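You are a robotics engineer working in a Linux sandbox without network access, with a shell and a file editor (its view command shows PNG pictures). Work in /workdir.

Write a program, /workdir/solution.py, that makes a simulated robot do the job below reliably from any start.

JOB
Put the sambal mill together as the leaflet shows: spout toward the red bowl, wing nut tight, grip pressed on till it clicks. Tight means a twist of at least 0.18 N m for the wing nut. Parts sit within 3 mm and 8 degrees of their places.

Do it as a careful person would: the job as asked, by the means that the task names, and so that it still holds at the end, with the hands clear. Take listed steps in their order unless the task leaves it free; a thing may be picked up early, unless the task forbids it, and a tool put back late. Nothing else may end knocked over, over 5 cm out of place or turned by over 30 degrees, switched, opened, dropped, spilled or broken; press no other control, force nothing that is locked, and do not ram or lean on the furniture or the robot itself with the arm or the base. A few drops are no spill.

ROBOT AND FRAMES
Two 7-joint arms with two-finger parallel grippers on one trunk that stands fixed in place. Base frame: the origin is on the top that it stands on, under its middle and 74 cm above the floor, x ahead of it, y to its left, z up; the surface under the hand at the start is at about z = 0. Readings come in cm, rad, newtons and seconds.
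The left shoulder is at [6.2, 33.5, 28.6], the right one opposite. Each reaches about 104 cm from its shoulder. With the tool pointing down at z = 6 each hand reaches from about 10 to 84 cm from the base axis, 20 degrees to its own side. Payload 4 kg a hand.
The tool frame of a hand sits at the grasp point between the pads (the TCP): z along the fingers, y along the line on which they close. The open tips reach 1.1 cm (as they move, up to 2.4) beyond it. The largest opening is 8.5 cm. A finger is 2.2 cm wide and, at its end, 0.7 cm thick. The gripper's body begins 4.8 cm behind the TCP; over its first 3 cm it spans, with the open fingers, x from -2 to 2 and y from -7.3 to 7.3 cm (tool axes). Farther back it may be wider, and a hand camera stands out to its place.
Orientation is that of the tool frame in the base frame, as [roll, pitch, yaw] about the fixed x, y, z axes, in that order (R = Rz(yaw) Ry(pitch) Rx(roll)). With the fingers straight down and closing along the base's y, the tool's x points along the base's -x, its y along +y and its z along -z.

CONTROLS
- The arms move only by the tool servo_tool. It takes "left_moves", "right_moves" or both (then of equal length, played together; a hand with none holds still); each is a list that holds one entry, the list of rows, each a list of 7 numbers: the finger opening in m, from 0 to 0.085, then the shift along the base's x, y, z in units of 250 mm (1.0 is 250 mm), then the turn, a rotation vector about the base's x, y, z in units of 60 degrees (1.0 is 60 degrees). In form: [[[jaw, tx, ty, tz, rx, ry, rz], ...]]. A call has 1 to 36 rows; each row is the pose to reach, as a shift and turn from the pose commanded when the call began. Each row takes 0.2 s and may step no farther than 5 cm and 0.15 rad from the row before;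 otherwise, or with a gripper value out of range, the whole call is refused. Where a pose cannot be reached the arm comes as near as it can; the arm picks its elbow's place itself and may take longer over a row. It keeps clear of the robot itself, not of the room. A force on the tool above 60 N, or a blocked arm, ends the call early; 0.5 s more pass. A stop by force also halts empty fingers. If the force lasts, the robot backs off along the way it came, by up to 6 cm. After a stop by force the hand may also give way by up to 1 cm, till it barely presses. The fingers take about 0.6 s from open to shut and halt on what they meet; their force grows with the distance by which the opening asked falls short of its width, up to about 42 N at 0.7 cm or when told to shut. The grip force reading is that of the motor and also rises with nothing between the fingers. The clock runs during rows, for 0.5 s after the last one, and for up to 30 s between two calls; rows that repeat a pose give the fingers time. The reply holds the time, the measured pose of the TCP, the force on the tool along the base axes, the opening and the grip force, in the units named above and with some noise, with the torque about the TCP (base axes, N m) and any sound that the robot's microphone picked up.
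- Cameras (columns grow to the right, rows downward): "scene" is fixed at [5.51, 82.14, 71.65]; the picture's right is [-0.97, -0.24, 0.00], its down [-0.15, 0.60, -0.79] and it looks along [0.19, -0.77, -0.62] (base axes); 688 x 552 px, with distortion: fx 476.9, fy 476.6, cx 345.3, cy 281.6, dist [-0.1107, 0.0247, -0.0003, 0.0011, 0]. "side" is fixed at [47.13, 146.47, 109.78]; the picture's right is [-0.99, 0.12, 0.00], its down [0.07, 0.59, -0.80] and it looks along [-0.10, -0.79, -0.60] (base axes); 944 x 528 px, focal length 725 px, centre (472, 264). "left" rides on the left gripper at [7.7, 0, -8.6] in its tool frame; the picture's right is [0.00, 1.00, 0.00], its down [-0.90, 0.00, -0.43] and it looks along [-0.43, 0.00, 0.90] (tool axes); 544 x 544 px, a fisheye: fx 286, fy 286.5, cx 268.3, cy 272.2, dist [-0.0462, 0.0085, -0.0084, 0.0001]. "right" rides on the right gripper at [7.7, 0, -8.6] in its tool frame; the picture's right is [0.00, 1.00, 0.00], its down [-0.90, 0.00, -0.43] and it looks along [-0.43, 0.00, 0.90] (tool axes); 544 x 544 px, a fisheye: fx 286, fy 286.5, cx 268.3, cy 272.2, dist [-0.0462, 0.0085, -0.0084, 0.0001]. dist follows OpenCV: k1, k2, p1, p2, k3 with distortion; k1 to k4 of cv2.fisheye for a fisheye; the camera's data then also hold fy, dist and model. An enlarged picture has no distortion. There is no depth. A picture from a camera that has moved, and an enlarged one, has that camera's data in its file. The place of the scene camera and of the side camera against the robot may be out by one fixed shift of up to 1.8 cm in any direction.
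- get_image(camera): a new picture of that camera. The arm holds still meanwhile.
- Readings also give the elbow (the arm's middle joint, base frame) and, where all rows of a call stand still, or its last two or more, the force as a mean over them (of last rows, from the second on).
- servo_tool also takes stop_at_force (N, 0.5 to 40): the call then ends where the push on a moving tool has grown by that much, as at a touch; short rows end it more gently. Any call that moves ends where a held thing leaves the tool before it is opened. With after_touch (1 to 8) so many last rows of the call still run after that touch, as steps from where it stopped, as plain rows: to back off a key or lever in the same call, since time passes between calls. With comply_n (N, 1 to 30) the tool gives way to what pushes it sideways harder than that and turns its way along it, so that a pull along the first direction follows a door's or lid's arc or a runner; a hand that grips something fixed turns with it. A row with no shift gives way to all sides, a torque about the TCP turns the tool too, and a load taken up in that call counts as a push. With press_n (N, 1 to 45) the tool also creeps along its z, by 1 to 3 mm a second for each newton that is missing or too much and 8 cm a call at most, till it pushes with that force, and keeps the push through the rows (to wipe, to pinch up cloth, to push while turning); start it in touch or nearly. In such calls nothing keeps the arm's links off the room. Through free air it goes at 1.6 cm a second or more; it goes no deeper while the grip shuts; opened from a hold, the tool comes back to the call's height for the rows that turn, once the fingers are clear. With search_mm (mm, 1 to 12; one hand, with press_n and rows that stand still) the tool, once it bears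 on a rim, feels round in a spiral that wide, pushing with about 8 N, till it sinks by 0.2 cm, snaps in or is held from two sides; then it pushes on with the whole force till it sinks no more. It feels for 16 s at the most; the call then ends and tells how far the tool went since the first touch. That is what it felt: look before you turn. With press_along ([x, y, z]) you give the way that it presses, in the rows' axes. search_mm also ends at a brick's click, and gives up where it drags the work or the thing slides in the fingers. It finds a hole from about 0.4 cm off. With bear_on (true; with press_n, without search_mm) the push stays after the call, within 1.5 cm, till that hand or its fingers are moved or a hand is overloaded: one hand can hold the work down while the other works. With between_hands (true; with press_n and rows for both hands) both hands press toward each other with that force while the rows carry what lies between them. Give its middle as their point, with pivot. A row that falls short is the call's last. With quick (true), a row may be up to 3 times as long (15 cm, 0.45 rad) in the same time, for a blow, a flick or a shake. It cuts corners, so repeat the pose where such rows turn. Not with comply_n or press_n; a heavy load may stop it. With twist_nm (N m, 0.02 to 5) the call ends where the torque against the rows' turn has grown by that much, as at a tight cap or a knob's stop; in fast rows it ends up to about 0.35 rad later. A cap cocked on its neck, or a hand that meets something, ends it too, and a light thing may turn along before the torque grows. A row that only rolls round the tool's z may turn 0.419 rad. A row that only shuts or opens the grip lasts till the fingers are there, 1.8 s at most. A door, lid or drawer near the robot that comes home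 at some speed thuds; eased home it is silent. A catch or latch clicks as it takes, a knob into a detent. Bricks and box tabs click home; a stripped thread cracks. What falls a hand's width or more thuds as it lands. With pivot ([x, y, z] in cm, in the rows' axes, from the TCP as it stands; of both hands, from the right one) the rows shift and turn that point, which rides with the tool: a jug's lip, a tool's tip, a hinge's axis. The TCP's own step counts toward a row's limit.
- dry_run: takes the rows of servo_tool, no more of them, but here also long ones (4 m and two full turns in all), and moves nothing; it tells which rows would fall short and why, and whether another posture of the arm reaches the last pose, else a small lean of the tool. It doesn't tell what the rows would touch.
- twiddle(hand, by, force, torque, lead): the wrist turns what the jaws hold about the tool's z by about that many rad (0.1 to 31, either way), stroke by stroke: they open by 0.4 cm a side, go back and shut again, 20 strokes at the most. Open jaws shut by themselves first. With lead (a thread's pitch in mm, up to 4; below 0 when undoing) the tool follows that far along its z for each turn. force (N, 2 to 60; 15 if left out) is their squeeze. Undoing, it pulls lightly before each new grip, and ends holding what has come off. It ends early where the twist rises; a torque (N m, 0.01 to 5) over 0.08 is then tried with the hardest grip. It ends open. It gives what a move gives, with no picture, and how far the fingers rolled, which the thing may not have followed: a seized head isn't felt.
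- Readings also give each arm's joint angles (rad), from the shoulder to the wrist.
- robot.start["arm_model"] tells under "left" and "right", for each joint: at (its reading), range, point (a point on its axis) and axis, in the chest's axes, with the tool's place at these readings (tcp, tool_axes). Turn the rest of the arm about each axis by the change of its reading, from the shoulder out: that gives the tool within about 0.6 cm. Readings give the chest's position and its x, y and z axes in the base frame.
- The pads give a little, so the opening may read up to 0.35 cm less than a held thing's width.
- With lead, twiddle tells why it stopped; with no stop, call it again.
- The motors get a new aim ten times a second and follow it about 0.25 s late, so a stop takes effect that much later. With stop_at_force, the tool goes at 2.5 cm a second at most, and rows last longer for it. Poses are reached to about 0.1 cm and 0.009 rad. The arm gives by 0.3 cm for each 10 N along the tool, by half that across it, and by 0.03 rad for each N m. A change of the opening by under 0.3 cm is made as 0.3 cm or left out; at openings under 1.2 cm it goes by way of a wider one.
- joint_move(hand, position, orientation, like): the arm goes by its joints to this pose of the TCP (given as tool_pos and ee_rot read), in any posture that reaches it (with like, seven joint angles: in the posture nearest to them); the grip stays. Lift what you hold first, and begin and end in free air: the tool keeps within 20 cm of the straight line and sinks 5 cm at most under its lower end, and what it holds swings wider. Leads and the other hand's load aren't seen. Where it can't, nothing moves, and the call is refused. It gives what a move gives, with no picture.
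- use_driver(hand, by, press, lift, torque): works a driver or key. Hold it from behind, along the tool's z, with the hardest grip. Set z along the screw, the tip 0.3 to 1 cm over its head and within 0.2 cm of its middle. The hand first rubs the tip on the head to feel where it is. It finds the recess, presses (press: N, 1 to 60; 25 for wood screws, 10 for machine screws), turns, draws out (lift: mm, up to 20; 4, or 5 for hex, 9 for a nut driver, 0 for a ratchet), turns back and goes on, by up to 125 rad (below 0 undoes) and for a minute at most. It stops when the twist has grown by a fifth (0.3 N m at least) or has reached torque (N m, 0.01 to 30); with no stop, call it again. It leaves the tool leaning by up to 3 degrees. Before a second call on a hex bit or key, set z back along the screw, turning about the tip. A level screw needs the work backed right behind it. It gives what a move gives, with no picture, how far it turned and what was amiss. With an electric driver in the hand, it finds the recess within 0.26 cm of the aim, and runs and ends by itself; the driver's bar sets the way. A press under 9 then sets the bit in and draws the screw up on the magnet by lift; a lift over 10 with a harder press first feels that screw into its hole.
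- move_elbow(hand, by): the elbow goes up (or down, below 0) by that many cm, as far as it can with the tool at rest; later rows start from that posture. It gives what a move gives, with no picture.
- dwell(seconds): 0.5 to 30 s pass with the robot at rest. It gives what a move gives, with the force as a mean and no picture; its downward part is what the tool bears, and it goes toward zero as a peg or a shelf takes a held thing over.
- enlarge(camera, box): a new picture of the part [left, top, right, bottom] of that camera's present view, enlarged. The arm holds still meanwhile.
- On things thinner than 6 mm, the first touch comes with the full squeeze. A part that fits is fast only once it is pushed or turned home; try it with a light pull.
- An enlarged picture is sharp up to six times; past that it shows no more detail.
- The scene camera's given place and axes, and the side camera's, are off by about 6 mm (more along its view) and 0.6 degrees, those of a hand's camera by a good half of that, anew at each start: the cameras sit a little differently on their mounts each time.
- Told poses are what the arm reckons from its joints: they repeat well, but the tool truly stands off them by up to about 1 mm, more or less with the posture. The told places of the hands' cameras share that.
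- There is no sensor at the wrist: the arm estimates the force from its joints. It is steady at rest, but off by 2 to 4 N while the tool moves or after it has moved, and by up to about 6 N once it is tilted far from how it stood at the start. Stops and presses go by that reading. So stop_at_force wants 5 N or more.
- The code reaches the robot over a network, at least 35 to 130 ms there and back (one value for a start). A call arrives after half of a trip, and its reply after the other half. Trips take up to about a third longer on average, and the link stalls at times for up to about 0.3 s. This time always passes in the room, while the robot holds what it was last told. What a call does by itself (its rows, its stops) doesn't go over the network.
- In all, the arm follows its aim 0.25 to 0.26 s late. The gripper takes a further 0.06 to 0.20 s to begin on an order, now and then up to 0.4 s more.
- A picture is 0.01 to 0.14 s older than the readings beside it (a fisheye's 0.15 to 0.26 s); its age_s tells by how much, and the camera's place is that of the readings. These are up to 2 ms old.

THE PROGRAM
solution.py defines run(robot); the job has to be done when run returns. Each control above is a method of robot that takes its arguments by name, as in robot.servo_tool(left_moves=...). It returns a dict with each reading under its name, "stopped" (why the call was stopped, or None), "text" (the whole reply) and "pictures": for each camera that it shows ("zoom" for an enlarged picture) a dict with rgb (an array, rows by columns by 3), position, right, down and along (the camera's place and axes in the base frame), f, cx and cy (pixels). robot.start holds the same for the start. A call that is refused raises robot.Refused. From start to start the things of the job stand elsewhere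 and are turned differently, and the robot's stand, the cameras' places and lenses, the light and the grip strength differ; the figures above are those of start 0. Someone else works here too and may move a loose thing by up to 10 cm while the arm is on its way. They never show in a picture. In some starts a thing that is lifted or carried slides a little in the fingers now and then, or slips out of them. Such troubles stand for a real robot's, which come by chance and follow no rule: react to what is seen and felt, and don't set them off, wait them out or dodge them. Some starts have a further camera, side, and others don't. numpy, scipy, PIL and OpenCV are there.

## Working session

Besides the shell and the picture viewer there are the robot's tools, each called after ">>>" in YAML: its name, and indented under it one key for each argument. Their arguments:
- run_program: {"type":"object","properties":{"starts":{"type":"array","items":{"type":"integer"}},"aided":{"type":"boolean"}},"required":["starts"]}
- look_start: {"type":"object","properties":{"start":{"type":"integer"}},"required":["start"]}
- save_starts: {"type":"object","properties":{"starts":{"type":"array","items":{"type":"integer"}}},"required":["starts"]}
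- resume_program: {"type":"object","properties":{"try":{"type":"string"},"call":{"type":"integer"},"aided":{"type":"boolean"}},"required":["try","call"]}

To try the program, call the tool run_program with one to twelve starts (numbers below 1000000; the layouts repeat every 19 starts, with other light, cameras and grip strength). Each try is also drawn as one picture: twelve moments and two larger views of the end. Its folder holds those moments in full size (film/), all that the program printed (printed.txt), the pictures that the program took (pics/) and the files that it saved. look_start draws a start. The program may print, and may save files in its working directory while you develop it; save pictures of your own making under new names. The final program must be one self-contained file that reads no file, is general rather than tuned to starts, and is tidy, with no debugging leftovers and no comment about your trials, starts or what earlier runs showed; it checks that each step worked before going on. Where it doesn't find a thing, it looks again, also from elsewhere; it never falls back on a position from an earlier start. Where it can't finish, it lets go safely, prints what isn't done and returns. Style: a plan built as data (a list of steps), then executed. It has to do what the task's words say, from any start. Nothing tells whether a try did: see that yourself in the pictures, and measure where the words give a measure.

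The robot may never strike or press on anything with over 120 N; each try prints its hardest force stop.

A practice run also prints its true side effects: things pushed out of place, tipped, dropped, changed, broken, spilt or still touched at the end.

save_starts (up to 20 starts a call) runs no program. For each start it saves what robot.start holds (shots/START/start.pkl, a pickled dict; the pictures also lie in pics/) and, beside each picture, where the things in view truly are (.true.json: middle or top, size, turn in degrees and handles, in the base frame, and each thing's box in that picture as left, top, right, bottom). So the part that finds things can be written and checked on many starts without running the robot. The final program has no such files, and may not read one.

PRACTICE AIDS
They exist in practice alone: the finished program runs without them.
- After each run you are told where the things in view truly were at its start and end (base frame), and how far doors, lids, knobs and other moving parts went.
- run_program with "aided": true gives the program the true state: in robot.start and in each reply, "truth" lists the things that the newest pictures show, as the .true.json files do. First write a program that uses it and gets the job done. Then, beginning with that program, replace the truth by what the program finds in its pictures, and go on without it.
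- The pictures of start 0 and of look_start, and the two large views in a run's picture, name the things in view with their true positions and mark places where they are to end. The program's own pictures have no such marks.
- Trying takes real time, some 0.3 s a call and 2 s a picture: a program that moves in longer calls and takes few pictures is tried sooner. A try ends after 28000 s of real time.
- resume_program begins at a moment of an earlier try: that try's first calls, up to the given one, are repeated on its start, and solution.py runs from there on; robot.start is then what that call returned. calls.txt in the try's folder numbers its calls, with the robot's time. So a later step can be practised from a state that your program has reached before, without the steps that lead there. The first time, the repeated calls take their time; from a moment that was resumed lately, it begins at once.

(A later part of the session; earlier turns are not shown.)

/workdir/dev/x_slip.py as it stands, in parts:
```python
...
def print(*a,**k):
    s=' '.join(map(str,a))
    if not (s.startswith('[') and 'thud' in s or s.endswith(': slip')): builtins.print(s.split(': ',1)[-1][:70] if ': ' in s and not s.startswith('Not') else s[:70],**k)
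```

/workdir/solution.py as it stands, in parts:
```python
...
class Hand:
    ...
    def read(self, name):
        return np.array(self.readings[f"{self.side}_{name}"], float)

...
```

>>> run_program:
  starts: [1020,1022,1023,1025,1026,1028,1030,1035,1037,1038,1040,1043]
  aided: false

```text
start 1020: the program ran to its end; ended at 1248 s after 515 calls; force stops 0; side effects: none; picture: runs/036_start1020/film.png
truly, at the start (base frame, cm): spouted pan middle [35.0, 32.8, 1.2], turned 117.0 degrees; lower burr middle [6.3, 16.0, 1.5], turned -166.0 degrees; brass spacer middle [14.9, -14.3, 1.9], turned -55.0 degrees; upper burr middle [29.8, -25.6, 4.7], turned -63.0 degrees; hopper middle [43.7, -27.0, 2.9], turned -6.0 degrees; crank middle [38.0, -9.8, 1.5], turned 19.0 degrees; nylon washer middle [18.1, -18.9, 2.1], turned -55.0 degrees; wing nut middle [23.1, 41.5, 1.0], turned -161.0 degrees; crank grip middle [10.9, 8.3, 2.9], turned 117.0 degrees; sambal bowl middle [29.0, 14.5, 2.1], turned 180.0 degrees; leaflet middle [60.7, 4.6, 13.3], turned -89.0 degrees
truly, at the end (base frame, cm): spouted pan middle [29.0, 4.9, 6.7], turned -90.0 degrees; lower burr middle [29.0, 3.0, 7.4], turned 89.0 degrees; brass spacer middle [29.0, 3.0, 8.9], turned -174.0 degrees; upper burr middle [29.0, 3.0, 13.9], turned 25.0 degrees; hopper middle [29.0, 3.1, 13.7], turned 29.0 degrees; crank middle [29.1, -2.0, 18.5], turned -89.0 degrees; nylon washer middle [29.1, 3.0, 19.0], turned 172.0 degrees; wing nut middle [29.0, 3.0, 20.5], turned 109.0 degrees; crank grip middle [29.3, -7.0, 20.9], turned 28.0 degrees; sealed chilli tub middle [45.0, -47.0, 4.0], turned -90.0 degrees; sealed shallot tub middle [45.0, 53.0, 4.0], turned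 -90.0 degrees
The wing nut bears a twist of 0.48 N m.
The mill is assembled.

start 1022: the program ran to its end; ended at 1625 s after 653 calls; force stops 0; side effects: none; picture: runs/036_start1022/film.png
truly, at the start (base frame, cm): spouted pan middle [20.5, 23.5, 1.2], turned -75.0 degrees; lower burr middle [12.3, 9.0, 1.5], turned -6.0 degrees; brass spacer middle [11.5, -13.2, 1.9], turned -119.0 degrees; upper burr middle [27.5, -14.3, 4.7], turned -85.0 degrees; hopper middle [23.0, -28.4, 2.9], turned -21.0 degrees; crank middle [21.9, -45.5, 1.5], turned 158.0 degrees; nylon washer middle [8.8, -18.1, 2.1], turned -119.0 degrees; wing nut middle [24.8, 38.4, 1.0], turned -144.0 degrees; crank grip middle [8.6, -1.9, 2.9], turned -115.0 degrees; leaflet middle [53.9, 9.6, 13.3], turned -93.0 degrees
truly, at the end (base frame, cm): spouted pan middle [24.1, -0.1, 6.7], turned -91.0 degrees; lower burr middle [24.0, -2.0, 7.4], turned -152.0 degrees; brass spacer middle [24.0, -2.0, 8.9], turned -88.0 degrees; upper burr middle [24.0, -2.1, 13.9], turned -32.0 degrees; hopper middle [24.0, -2.1, 13.7], turned -24.0 degrees; crank middle [23.8, -7.0, 18.5], turned -93.0 degrees; nylon washer middle [24.0, -2.0, 19.0], turned 175.0 degrees; wing nut middle [24.0, -2.0, 20.5], turned -131.0 degrees; crank grip middle [23.5, -12.0, 20.9], turned -55.0 degrees; sealed shallot tub middle [40.0, 48.0, 4.0], turned -90.0 degrees; sealed chilli tub middle [40.0, -52.0, 4.0], turned -90.0 degrees
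The wing nut bears a twist of 0.42 N m.
grip on the crank's pin: the left arm was stopped: stopped (left hand): the held thing left the tool; the commanded pose is now the measured one
The mill is assembled.

start 1023: the program ran to its end; ended at 1313 s after 559 calls; force stops 0; side effects: none; picture: runs/036_start1023/film.png
truly, at the start (base frame, cm): spouted pan middle [34.2, 19.7, 1.2], turned 179.0 degrees; lower burr middle [3.6, -12.2, 1.5], turned -110.0 degrees; brass spacer middle [16.3, -18.5, 1.9], turned -87.0 degrees; upper burr middle [27.3, -28.1, 4.7], turned -89.0 degrees; hopper middle [23.5, -41.7, 2.9], turned 44.0 degrees; crank middle [5.8, -44.3, 1.5], turned -26.0 degrees; nylon washer middle [16.5, -24.1, 2.1], turned -87.0 degrees; wing nut middle [12.6, 20.5, 1.0], turned -180.0 degrees; crank grip middle [10.4, 15.1, 2.9], turned -81.0 degrees; leaflet middle [47.1, -15.6, 13.3], turned -103.0 degrees; sealed chilli tub middle [35.0, -57.0, 4.0], turned -90.0 degrees; peg board middle [16.4, -21.3, 1.0], turned -87.0 degrees
truly, at the end (base frame, cm): spouted pan middle [19.1, -5.1, 6.7], turned -91.0 degrees; lower burr middle [19.0, -7.0, 7.4], turned -32.0 degrees; brass spacer middle [19.0, -7.1, 8.9], turned -69.0 degrees; upper burr middle [19.0, -7.0, 13.9], turned 28.0 degrees; hopper middle [19.0, -7.1, 13.7], turned 41.0 degrees; crank middle [18.8, -11.9, 18.5], turned -92.0 degrees; nylon washer middle [19.0, -6.9, 19.0], turned 175.0 degrees; wing nut middle [19.0, -7.0, 20.5], turned -132.0 degrees; crank grip middle [18.6, -17.0, 20.9], turned 111.0 degrees; sealed shallot tub middle [35.0, 43.0, 4.0], turned -90.0 degrees; sealed chilli tub middle [35.0, -57.0, 4.0], turned -90.0 degrees
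The wing nut bears a twist of 0.53 N m.
The mill is assembled.

start 1025: the program ran to its end; ended at 1245 s after 521 calls; force stops 0; side effects: none; picture: runs/036_start1025/film.png
truly, at the start (base frame, cm): spouted pan middle [30.6, 47.7, 1.2], turned -5.0 degrees; lower burr middle [40.6, 33.3, 1.5], turned -104.0 degrees; brass spacer middle [24.3, 10.8, 1.9], turned -90.0 degrees; upper burr middle [32.0, 8.8, 4.7], turned 163.0 degrees; hopper middle [23.7, -22.4, 2.9], turned 15.0 degrees; crank middle [16.1, -1.0, 1.5], turned -101.0 degrees; nylon washer middle [24.2, 5.2, 2.1], turned -90.0 degrees; wing nut middle [16.9, 56.0, 1.0], turned -49.0 degrees; crank grip middle [42.7, 60.7, 2.9], turned -66.0 degrees; sambal bowl middle [29.0, 34.5, 2.1], turned 180.0 degrees; leaflet middle [60.5, 24.7, 13.3], turned -86.0 degrees
truly, at the end (base frame, cm): spouted pan middle [29.1, 24.9, 6.7], turned -91.0 degrees; lower burr middle [29.0, 23.0, 7.4], turned -90.0 degrees; brass spacer middle [29.0, 22.9, 8.9], turned -37.0 degrees; upper burr middle [29.0, 22.9, 13.9], turned 149.0 degrees; hopper middle [29.1, 22.9, 13.7], turned 13.0 degrees; crank middle [28.9, 18.0, 18.5], turned -92.0 degrees; nylon washer middle [29.1, 23.0, 19.0], turned 161.0 degrees; wing nut middle [29.0, 23.0, 20.5], turned -31.0 degrees; crank grip middle [28.7, 13.0, 20.9], turned -156.0 degrees; sealed chilli tub middle [45.0, -27.0, 4.0], turned -90.0 degrees; sambal bowl middle [29.0, 34.5, 2.1], turned 180.0 degrees
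wing nut started on the thread: the wing nut is not properly in the fingers
The wing nut bears a twist of 0.34 N m.
The mill is assembled.

start 1026: the program ran to its end; ended at 1371 s after 556 calls; force stops 0; side effects: none; picture: runs/036_start1026/film.png
truly, at the start (base frame, cm): spouted pan middle [28.0, 28.4, 1.2], turned -167.0 degrees; lower burr middle [42.3, 17.4, 1.5], turned 106.0 degrees; brass spacer middle [18.4, -2.9, 1.9], turned -57.0 degrees; upper burr middle [34.2, -18.8, 4.7], turned 162.0 degrees; hopper middle [21.0, -29.3, 2.9], turned -156.0 degrees; crank middle [41.8, -24.9, 1.5], turned 89.0 degrees; nylon washer middle [21.5, -7.6, 2.1], turned -57.0 degrees; wing nut middle [17.8, 45.2, 1.0], turned -128.0 degrees; crank grip middle [16.9, 13.8, 2.9], turned 19.0 degrees; sambal bowl middle [29.0, 14.5, 2.1], turned 180.0 degrees; leaflet middle [59.7, 3.7, 13.3], turned -97.0 degrees; peg board middle [19.9, -5.2, 1.0], turned -57.0 degrees; sealed chilli tub middle [45.0, -47.0, 4.0], turned -90.0 degrees
truly, at the end (base frame, cm): spouted pan middle [29.1, 4.9, 6.7], turned -91.0 degrees; lower burr middle [29.0, 2.9, 7.4], turned -91.0 degrees; brass spacer middle [29.0, 2.9, 8.9], turned -143.0 degrees; upper burr middle [29.0, 3.0, 13.9], turned -151.0 degrees; hopper middle [29.0, 3.0, 13.7], turned 44.0 degrees; crank middle [28.8, -2.0, 18.5], turned -92.0 degrees; nylon washer middle [29.1, 3.0, 19.0], turned -135.0 degrees; wing nut middle [29.0, 3.0, 20.5], turned 122.0 degrees; crank grip middle [28.7, -7.0, 20.9], turned -73.0 degrees; sealed chilli tub middle [45.0, -47.0, 4.0], turned -90.0 degrees; sealed shallot tub middle [45.0, 53.0, 4.0], turned -90.0 degrees
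hopper on the upper burr: the left arm was stopped: stopped (left hand): the held thing left the tool; the commanded pose is now the measured one
The wing nut bears a twist of 0.36 N m.
The mill is assembled.

start 1028: the program ran to its end; ended at 1184 s after 517 calls; force stops 0; side effects: none; picture: runs/036_start1028/film.png
truly, at the start (base frame, cm): spouted pan middle [43.2, 16.2, 1.2], turned -91.0 degrees; lower burr middle [34.8, 39.7, 1.5], turned -105.0 degrees; brass spacer middle [25.7, -13.8, 1.9], turned -104.0 degrees; upper burr middle [11.3, -24.7, 4.7], turned 89.0 degrees; hopper middle [43.0, -21.7, 2.9], turned 170.0 degrees; crank middle [11.2, 8.6, 1.5], turned -100.0 degrees; nylon washer middle [24.4, -19.2, 2.1], turned -104.0 degrees; wing nut middle [23.3, 25.7, 1.0], turned -118.0 degrees; crank grip middle [19.6, 40.4, 2.9], turned 141.0 degrees; sambal bowl middle [29.0, 14.5, 2.1], turned 180.0 degrees; peg board middle [25.1, -16.5, 1.0], turned -104.0 degrees; leaflet middle [60.6, 0.4, 13.3], turned -91.0 degrees
truly, at the end (base frame, cm): spouted pan middle [29.0, 4.9, 6.7], turned -90.0 degrees; lower burr middle [29.0, 3.0, 7.4], turned 149.0 degrees; brass spacer middle [29.1, 3.0, 8.9], turned -127.0 degrees; upper burr middle [29.0, 3.0, 13.9], turned -90.0 degrees; hopper middle [28.9, 2.9, 13.7], turned -174.0 degrees; crank middle [28.9, -2.0, 18.5], turned -91.0 degrees; nylon washer middle [29.0, 3.0, 19.0], turned -127.0 degrees; wing nut middle [29.0, 3.0, 20.5], turned -120.0 degrees; crank grip middle [28.8, -7.0, 20.9], turned 51.0 degrees; sealed chilli tub middle [45.0, -47.0, 4.0], turned -90.0 degrees; sealed shallot tub middle [45.0, 53.0, 4.0], turned -90.0 degrees
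The wing nut bears a twist of 0.41 N m.
The mill is assembled.

start 1030: the program ran to its end; ended at 1226 s after 498 calls; force stops 0; side effects: none; picture: runs/036_start1030/film.png
truly, at the start (base frame, cm): spouted pan middle [37.7, 39.6, 1.2], turned -176.0 degrees; lower burr middle [12.2, 19.7, 1.5], turned -10.0 degrees; brass spacer middle [21.9, -5.7, 1.9], turned -71.0 degrees; upper burr middle [13.3, 8.7, 4.7], turned -158.0 degrees; hopper middle [51.1, -16.8, 2.9], turned -5.0 degrees; crank middle [21.9, -19.8, 1.5], turned -175.0 degrees; nylon washer middle [23.7, -11.0, 2.1], turned -71.0 degrees; wing nut middle [41.7, 28.5, 1.0], turned -133.0 degrees; crank grip middle [11.3, 60.0, 2.9], turned 24.0 degrees; leaflet middle [60.6, 16.7, 13.3], turned -90.0 degrees; sealed shallot tub middle [45.0, 63.0, 4.0], turned -90.0 degrees; peg board middle [22.8, -8.4, 1.0], turned -71.0 degrees
truly, at the end (base frame, cm): spouted pan middle [29.0, 15.0, 6.7], turned -90.0 degrees; lower burr middle [29.0, 13.0, 7.4], turned 92.0 degrees; brass spacer middle [29.0, 13.0, 8.9], turned 178.0 degrees; upper burr middle [29.0, 13.0, 13.9], turned -30.0 degrees; hopper middle [28.9, 13.0, 13.7], turned 40.0 degrees; crank middle [28.9, 8.0, 18.5], turned -91.0 degrees; nylon washer middle [29.1, 13.0, 19.0], turned 176.0 degrees; wing nut middle [29.0, 13.0, 20.5], turned 123.0 degrees; crank grip middle [28.8, 3.0, 20.9], turned -66.0 degrees; sealed chilli tub middle [45.0, -37.0, 4.0], turned -90.0 degrees; sealed shallot tub middle [45.0, 63.0, 4.0], turned -90.0 degrees
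The wing nut bears a twist of 0.50 N m.
The mill is assembled.

start 1035: the program ran to its end; ended at 1422 s after 541 calls; force stops 0; side effects: none; picture: runs/036_start1035/film.png
truly, at the start (base frame, cm): spouted pan middle [35.6, 50.3, 1.2], turned -26.0 degrees; lower burr middle [32.8, 26.1, 1.5], turned 16.0 degrees; brass spacer middle [10.6, 11.4, 1.9], turned -100.0 degrees; upper burr middle [28.5, 35.0, 4.7], turned 172.0 degrees; hopper middle [21.7, 3.6, 2.9], turned -62.0 degrees; crank middle [-3.3, 17.8, 1.5], turned -112.0 degrees; nylon washer middle [9.6, 5.9, 2.1], turned -100.0 degrees; wing nut middle [17.9, 54.1, 1.0], turned 105.0 degrees; crank grip middle [5.5, 68.5, 2.9], turned 19.0 degrees; leaflet middle [48.2, 18.6, 13.3], turned -90.0 degrees
truly, at the end (base frame, cm): spouted pan middle [19.0, 24.9, 6.7], turned -90.0 degrees; lower burr middle [19.0, 23.0, 7.4], turned 30.0 degrees; brass spacer middle [19.0, 23.0, 8.9], turned -158.0 degrees; upper burr middle [19.0, 23.0, 13.9], turned 88.0 degrees; hopper middle [19.1, 23.0, 13.7], turned -63.0 degrees; crank middle [18.7, 18.0, 18.5], turned -93.0 degrees; nylon washer middle [19.1, 23.0, 19.0], turned 174.0 degrees; wing nut middle [19.0, 23.0, 20.5], turned -6.0 degrees; crank grip middle [18.4, 13.0, 20.9], turned -71.0 degrees; sealed chilli tub middle [35.0, -27.0, 4.0], turned -90.0 degrees
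pan on the boss, spout toward the bowl: the spouted pan is no longer where it was
The wing nut bears a twist of 0.41 N m.
The mill is assembled.

start 1037: the program ran to its end; ended at 1352 s after 539 calls; force stops 0; side effects: none; picture: runs/036_start1037/film.png
truly, at the start (base frame, cm): spouted pan middle [36.1, 18.2, 1.2], turned -89.0 degrees; lower burr middle [12.3, -4.8, 1.5], turned -85.0 degrees; brass spacer middle [20.5, -14.5, 1.9], turned -81.0 degrees; upper burr middle [9.9, -23.0, 4.7], turned 180.0 degrees; hopper middle [38.2, -36.2, 2.9], turned 37.0 degrees; crank middle [16.8, -43.4, 1.5], turned -166.0 degrees; nylon washer middle [21.4, -20.0, 2.1], turned -81.0 degrees; wing nut middle [9.7, 15.3, 1.0], turned 149.0 degrees; crank grip middle [8.2, 2.9, 2.9], turned -148.0 degrees; leaflet middle [55.1, -3.6, 13.3], turned -90.0 degrees
truly, at the end (base frame, cm): spouted pan middle [24.1, -0.1, 6.7], turned -90.0 degrees; lower burr middle [24.0, -2.0, 7.4], turned 150.0 degrees; brass spacer middle [24.0, -2.0, 8.9], turned -68.0 degrees; upper burr middle [24.0, -2.0, 13.9], turned -150.0 degrees; hopper middle [24.0, -2.0, 13.7], turned 154.0 degrees; crank middle [24.0, -6.9, 18.5], turned -91.0 degrees; nylon washer middle [24.1, -2.0, 19.0], turned -147.0 degrees; wing nut middle [24.0, -2.0, 20.5], turned -63.0 degrees; crank grip middle [23.8, -12.0, 20.9], turned 121.0 degrees; sealed shallot tub middle [40.0, 48.0, 4.0], turned -90.0 degrees; sealed chilli tub middle [40.0, -52.0, 4.0], turned -90.0 degrees
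pan on the boss, spout toward the bowl: the spouted pan is no longer where it was
The wing nut bears a twist of 0.38 N m.
The mill is assembled.

start 1038: the program ran to its end; ended at 1948 s after 737 calls; force stops 0; side effects: none; picture: runs/036_start1038/film.png
truly, at the start (base frame, cm): spouted pan middle [26.3, 28.4, 1.2], turned -11.0 degrees; lower burr middle [39.4, 2.4, 1.5], turned -14.0 degrees; brass spacer middle [20.6, -12.7, 1.9], turned -87.0 degrees; upper burr middle [-5.3, -12.4, 4.7], turned 170.0 degrees; hopper middle [25.3, -29.4, 2.9], turned 153.0 degrees; crank middle [14.4, -38.5, 1.5], turned -99.0 degrees; nylon washer middle [20.9, -18.3, 2.1], turned -87.0 degrees; wing nut middle [20.2, 44.9, 1.0], turned 85.0 degrees; crank grip middle [4.4, 23.2, 2.9], turned 110.0 degrees; leaflet middle [54.5, 1.7, 13.3], turned -89.0 degrees; sambal bowl middle [24.0, 14.5, 2.1], turned 180.0 degrees; peg board middle [20.8, -15.5, 1.0], turned -87.0 degrees; sealed chilli tub middle [40.0, -47.0, 4.0], turned -90.0 degrees
truly, at the end (base frame, cm): spouted pan middle [24.0, 4.9, 6.7], turned -91.0 degrees; lower burr middle [24.0, 3.0, 7.4], turned -86.0 degrees; brass spacer middle [24.0, 3.0, 8.9], turned -116.0 degrees; upper burr middle [24.0, 2.9, 13.9], turned -154.0 degrees; hopper middle [24.0, 2.9, 13.7], turned -138.0 degrees; crank middle [23.7, -2.0, 18.5], turned -94.0 degrees; nylon washer middle [24.0, 3.0, 19.0], turned 179.0 degrees; wing nut middle [24.0, 3.0, 20.5], turned -61.0 degrees; crank grip middle [23.3, -7.0, 20.9], turned 108.0 degrees; sealed chilli tub middle [40.0, -47.0, 4.0], turned -90.0 degrees; sealed shallot tub middle [40.0, 53.0, 4.0], turned -90.0 degrees
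lower burr on the boss: the right arm was stopped: stopped (right hand): the held thing left the tool; the commanded pose is now the measured one
lower burr on the boss: the lower burr is not properly in the fingers
hopper on the upper burr: the hopper is no longer where it was
crank on the upper burr's hexagon: the crank is no longer where it was
The wing nut bears a twist of 0.38 N m.
The mill is assembled.

start 1040: the program ran to its end; ended at 1501 s after 598 calls; force stops 0; side effects: none; picture: runs/036_start1040/film.png
truly, at the start (base frame, cm): spouted pan middle [33.6, 2.6, 1.2], turned -145.0 degrees; lower burr middle [8.5, 16.4, 1.5], turned 104.0 degrees; brass spacer middle [3.1, -13.1, 1.9], turned -127.0 degrees; upper burr middle [-17.7, -7.7, 4.7], turned 109.0 degrees; hopper middle [19.9, -10.6, 2.9], turned 143.0 degrees; crank middle [-17.3, -24.0, 1.5], turned 159.0 degrees; nylon washer middle [-0.2, -17.6, 2.1], turned -127.0 degrees; wing nut middle [39.5, 30.2, 1.0], turned -99.0 degrees; crank grip middle [41.4, 37.1, 2.9], turned -30.0 degrees; leaflet middle [44.5, -13.1, 13.3], turned -138.0 degrees; sambal bowl middle [23.7, 11.0, 2.1], turned 135.0 degrees
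truly, at the end (base frame, cm): spouted pan middle [16.9, 4.2, 6.7], turned -135.0 degrees; lower burr middle [15.5, 2.9, 7.4], turned 45.0 degrees; brass spacer middle [15.5, 2.8, 8.9], turned 36.0 degrees; upper burr middle [15.5, 2.8, 13.9], turned 102.0 degrees; hopper middle [15.5, 2.7, 13.7], turned 97.0 degrees; crank middle [11.8, -0.5, 18.5], turned -139.0 degrees; nylon washer middle [15.6, 2.8, 19.0], turned 149.0 degrees; wing nut middle [15.6, 2.8, 20.5], turned -66.0 degrees; crank grip middle [8.0, -3.8, 20.9], turned -167.0 degrees; leaflet middle [44.5, -13.1, 13.3], turned -138.0 degrees
brass spacer in the lower burr: the left arm has no free way
crank on the upper burr's hexagon: the crank is no longer where it was
The wing nut bears a twist of 0.41 N m.
The mill is assembled.

start 1043: the program ran to its end; ended at 1430 s after 579 calls; force stops 0; side effects: none; picture: runs/036_start1043/film.png
truly, at the start (base frame, cm): spouted pan middle [35.0, 29.1, 1.2], turned -176.0 degrees; lower burr middle [21.8, 34.2, 1.5], turned 22.0 degrees; brass spacer middle [24.3, -20.1, 1.9], turned -108.0 degrees; upper burr middle [38.2, 9.0, 4.7], turned -163.0 degrees; hopper middle [44.1, -30.7, 2.9], turned -112.0 degrees; crank middle [10.8, -4.2, 1.5], turned 70.0 degrees; nylon washer middle [22.6, -25.4, 2.1], turned -108.0 degrees; wing nut middle [12.7, 39.7, 1.0], turned -70.0 degrees; crank grip middle [10.0, 12.0, 2.9], turned -169.0 degrees; leaflet middle [56.6, 6.2, 13.3], turned -90.0 degrees; sambal bowl middle [24.0, 9.5, 2.1], turned 180.0 degrees; peg board middle [23.4, -22.8, 1.0], turned -108.0 degrees
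truly, at the end (base frame, cm): spouted pan middle [24.1, -0.1, 6.7], turned -91.0 degrees; lower burr middle [24.0, -2.0, 7.4], turned 149.0 degrees; brass spacer middle [24.0, -2.0, 8.9], turned -157.0 degrees; upper burr middle [24.0, -2.0, 13.9], turned -85.0 degrees; hopper middle [24.0, -2.0, 13.7], turned -81.0 degrees; crank middle [24.2, -7.0, 18.5], turned -89.0 degrees; nylon washer middle [24.0, -1.9, 19.0], turned -176.0 degrees; wing nut middle [24.0, -2.0, 20.5], turned 112.0 degrees; crank grip middle [24.3, -12.0, 20.9], turned 101.0 degrees; sealed shallot tub middle [40.0, 48.0, 4.0], turned -90.0 degrees; sealed chilli tub middle [40.0, -52.0, 4.0], turned -90.0 degrees
lower burr on the boss: the right arm was stopped: stopped (right hand): the held thing left the tool; the commanded pose is now the measured one
wing nut started on the thread: the right hand did not get to its place (it fell short)
The wing nut bears a twist of 0.48 N m.
The mill is assembled.
```

```bash
cd /workdir && cat src/*.py | cmp - solution.py && echo same && python3 -c "import ast;ast.parse(open('solution.py').read());print('parses')" && wc -l solution.py && grep -nE "open\(|truth|pickle|imwrite|\.save\(" solution.py; ls runs | tail -15; ls runs/036_start1043; for d in runs/036_*; do echo "== $d"; tail -n 25 $d/printed.txt | cut -c1-170; done
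```

```text
same
parses
2263 solution.py
035_start1019
035_start1021
035_start1024
036_start1020
036_start1022
036_start1023
036_start1025
036_start1026
036_start1028
036_start1030
036_start1035
036_start1037
036_start1038
036_start1040
036_start1043
calls.txt
film
film.png
pics
printed.txt
solution.py
== runs/036_start1020
The wing nut bears a twist of 0.48 N m.
The mill is assembled.
== runs/036_start1022
The wing nut bears a twist of 0.42 N m.
grip on the crank's pin: the left arm was stopped: stopped (left hand): the held thing left the tool; the commanded pose is now the measured one
The mill is assembled.
== runs/036_start1023
The wing nut bears a twist of 0.53 N m.
The mill is assembled.
== runs/036_start1025
wing nut started on the thread: the wing nut is not properly in the fingers
The wing nut bears a twist of 0.34 N m.
The mill is assembled.
== runs/036_start1026
hopper on the upper burr: the left arm was stopped: stopped (left hand): the held thing left the tool; the commanded pose is now the measured one
The wing nut bears a twist of 0.36 N m.
The mill is assembled.
== runs/036_start1028
The wing nut bears a twist of 0.41 N m.
The mill is assembled.
== runs/036_start1030
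The wing nut bears a twist of 0.50 N m.
The mill is assembled.
== runs/036_start1035
pan on the boss, spout toward the bowl: the spouted pan is no longer where it was
The wing nut bears a twist of 0.41 N m.
The mill is assembled.
== runs/036_start1037
pan on the boss, spout toward the bowl: the spouted pan is no longer where it was
The wing nut bears a twist of 0.38 N m.
The mill is assembled.
== runs/036_start1038
lower burr on the boss: the right arm was stopped: stopped (right hand): the held thing left the tool; the commanded pose is now the measured one
lower burr on the boss: the lower burr is not properly in the fingers
hopper on the upper burr: the hopper is no longer where it was
crank on the upper burr's hexagon: the crank is no longer where it was
The wing nut bears a twist of 0.38 N m.
The mill is assembled.
== runs/036_start1040
brass spacer in the lower burr: the left arm has no free way
crank on the upper burr's hexagon: the crank is no longer where it was
The wing nut bears a twist of 0.41 N m.
The mill is assembled.
== runs/036_start1043
lower burr on the boss: the right arm was stopped: stopped (right hand): the held thing left the tool; the commanded pose is now the measured one
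wing nut started on the thread: the right hand did not get to its place (it fell short)
The wing nut bears a twist of 0.48 N m.
The mill is assembled.
```

View /workdir/runs/036_start1043/film.png

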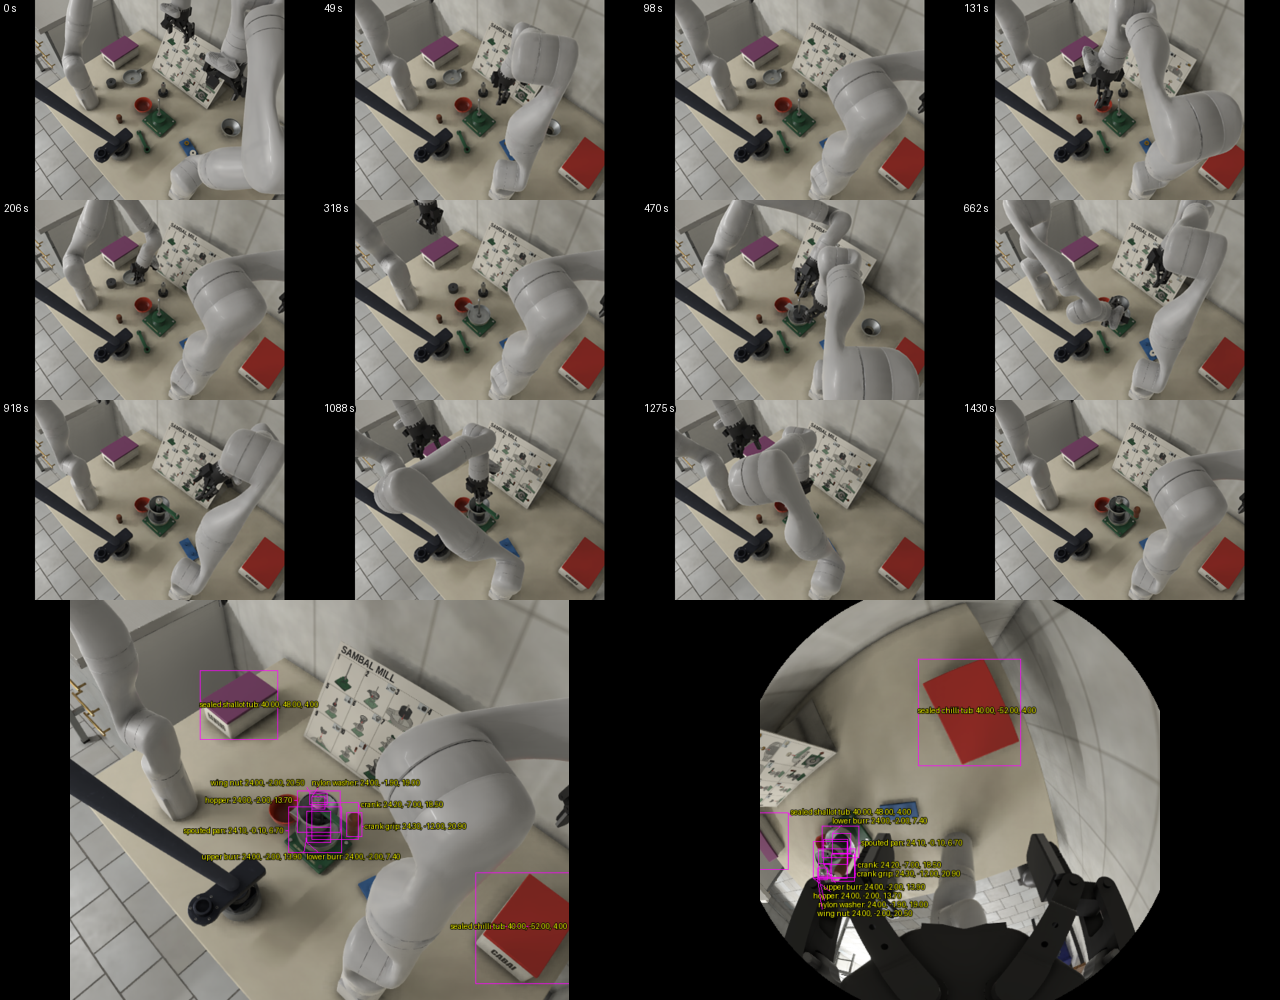

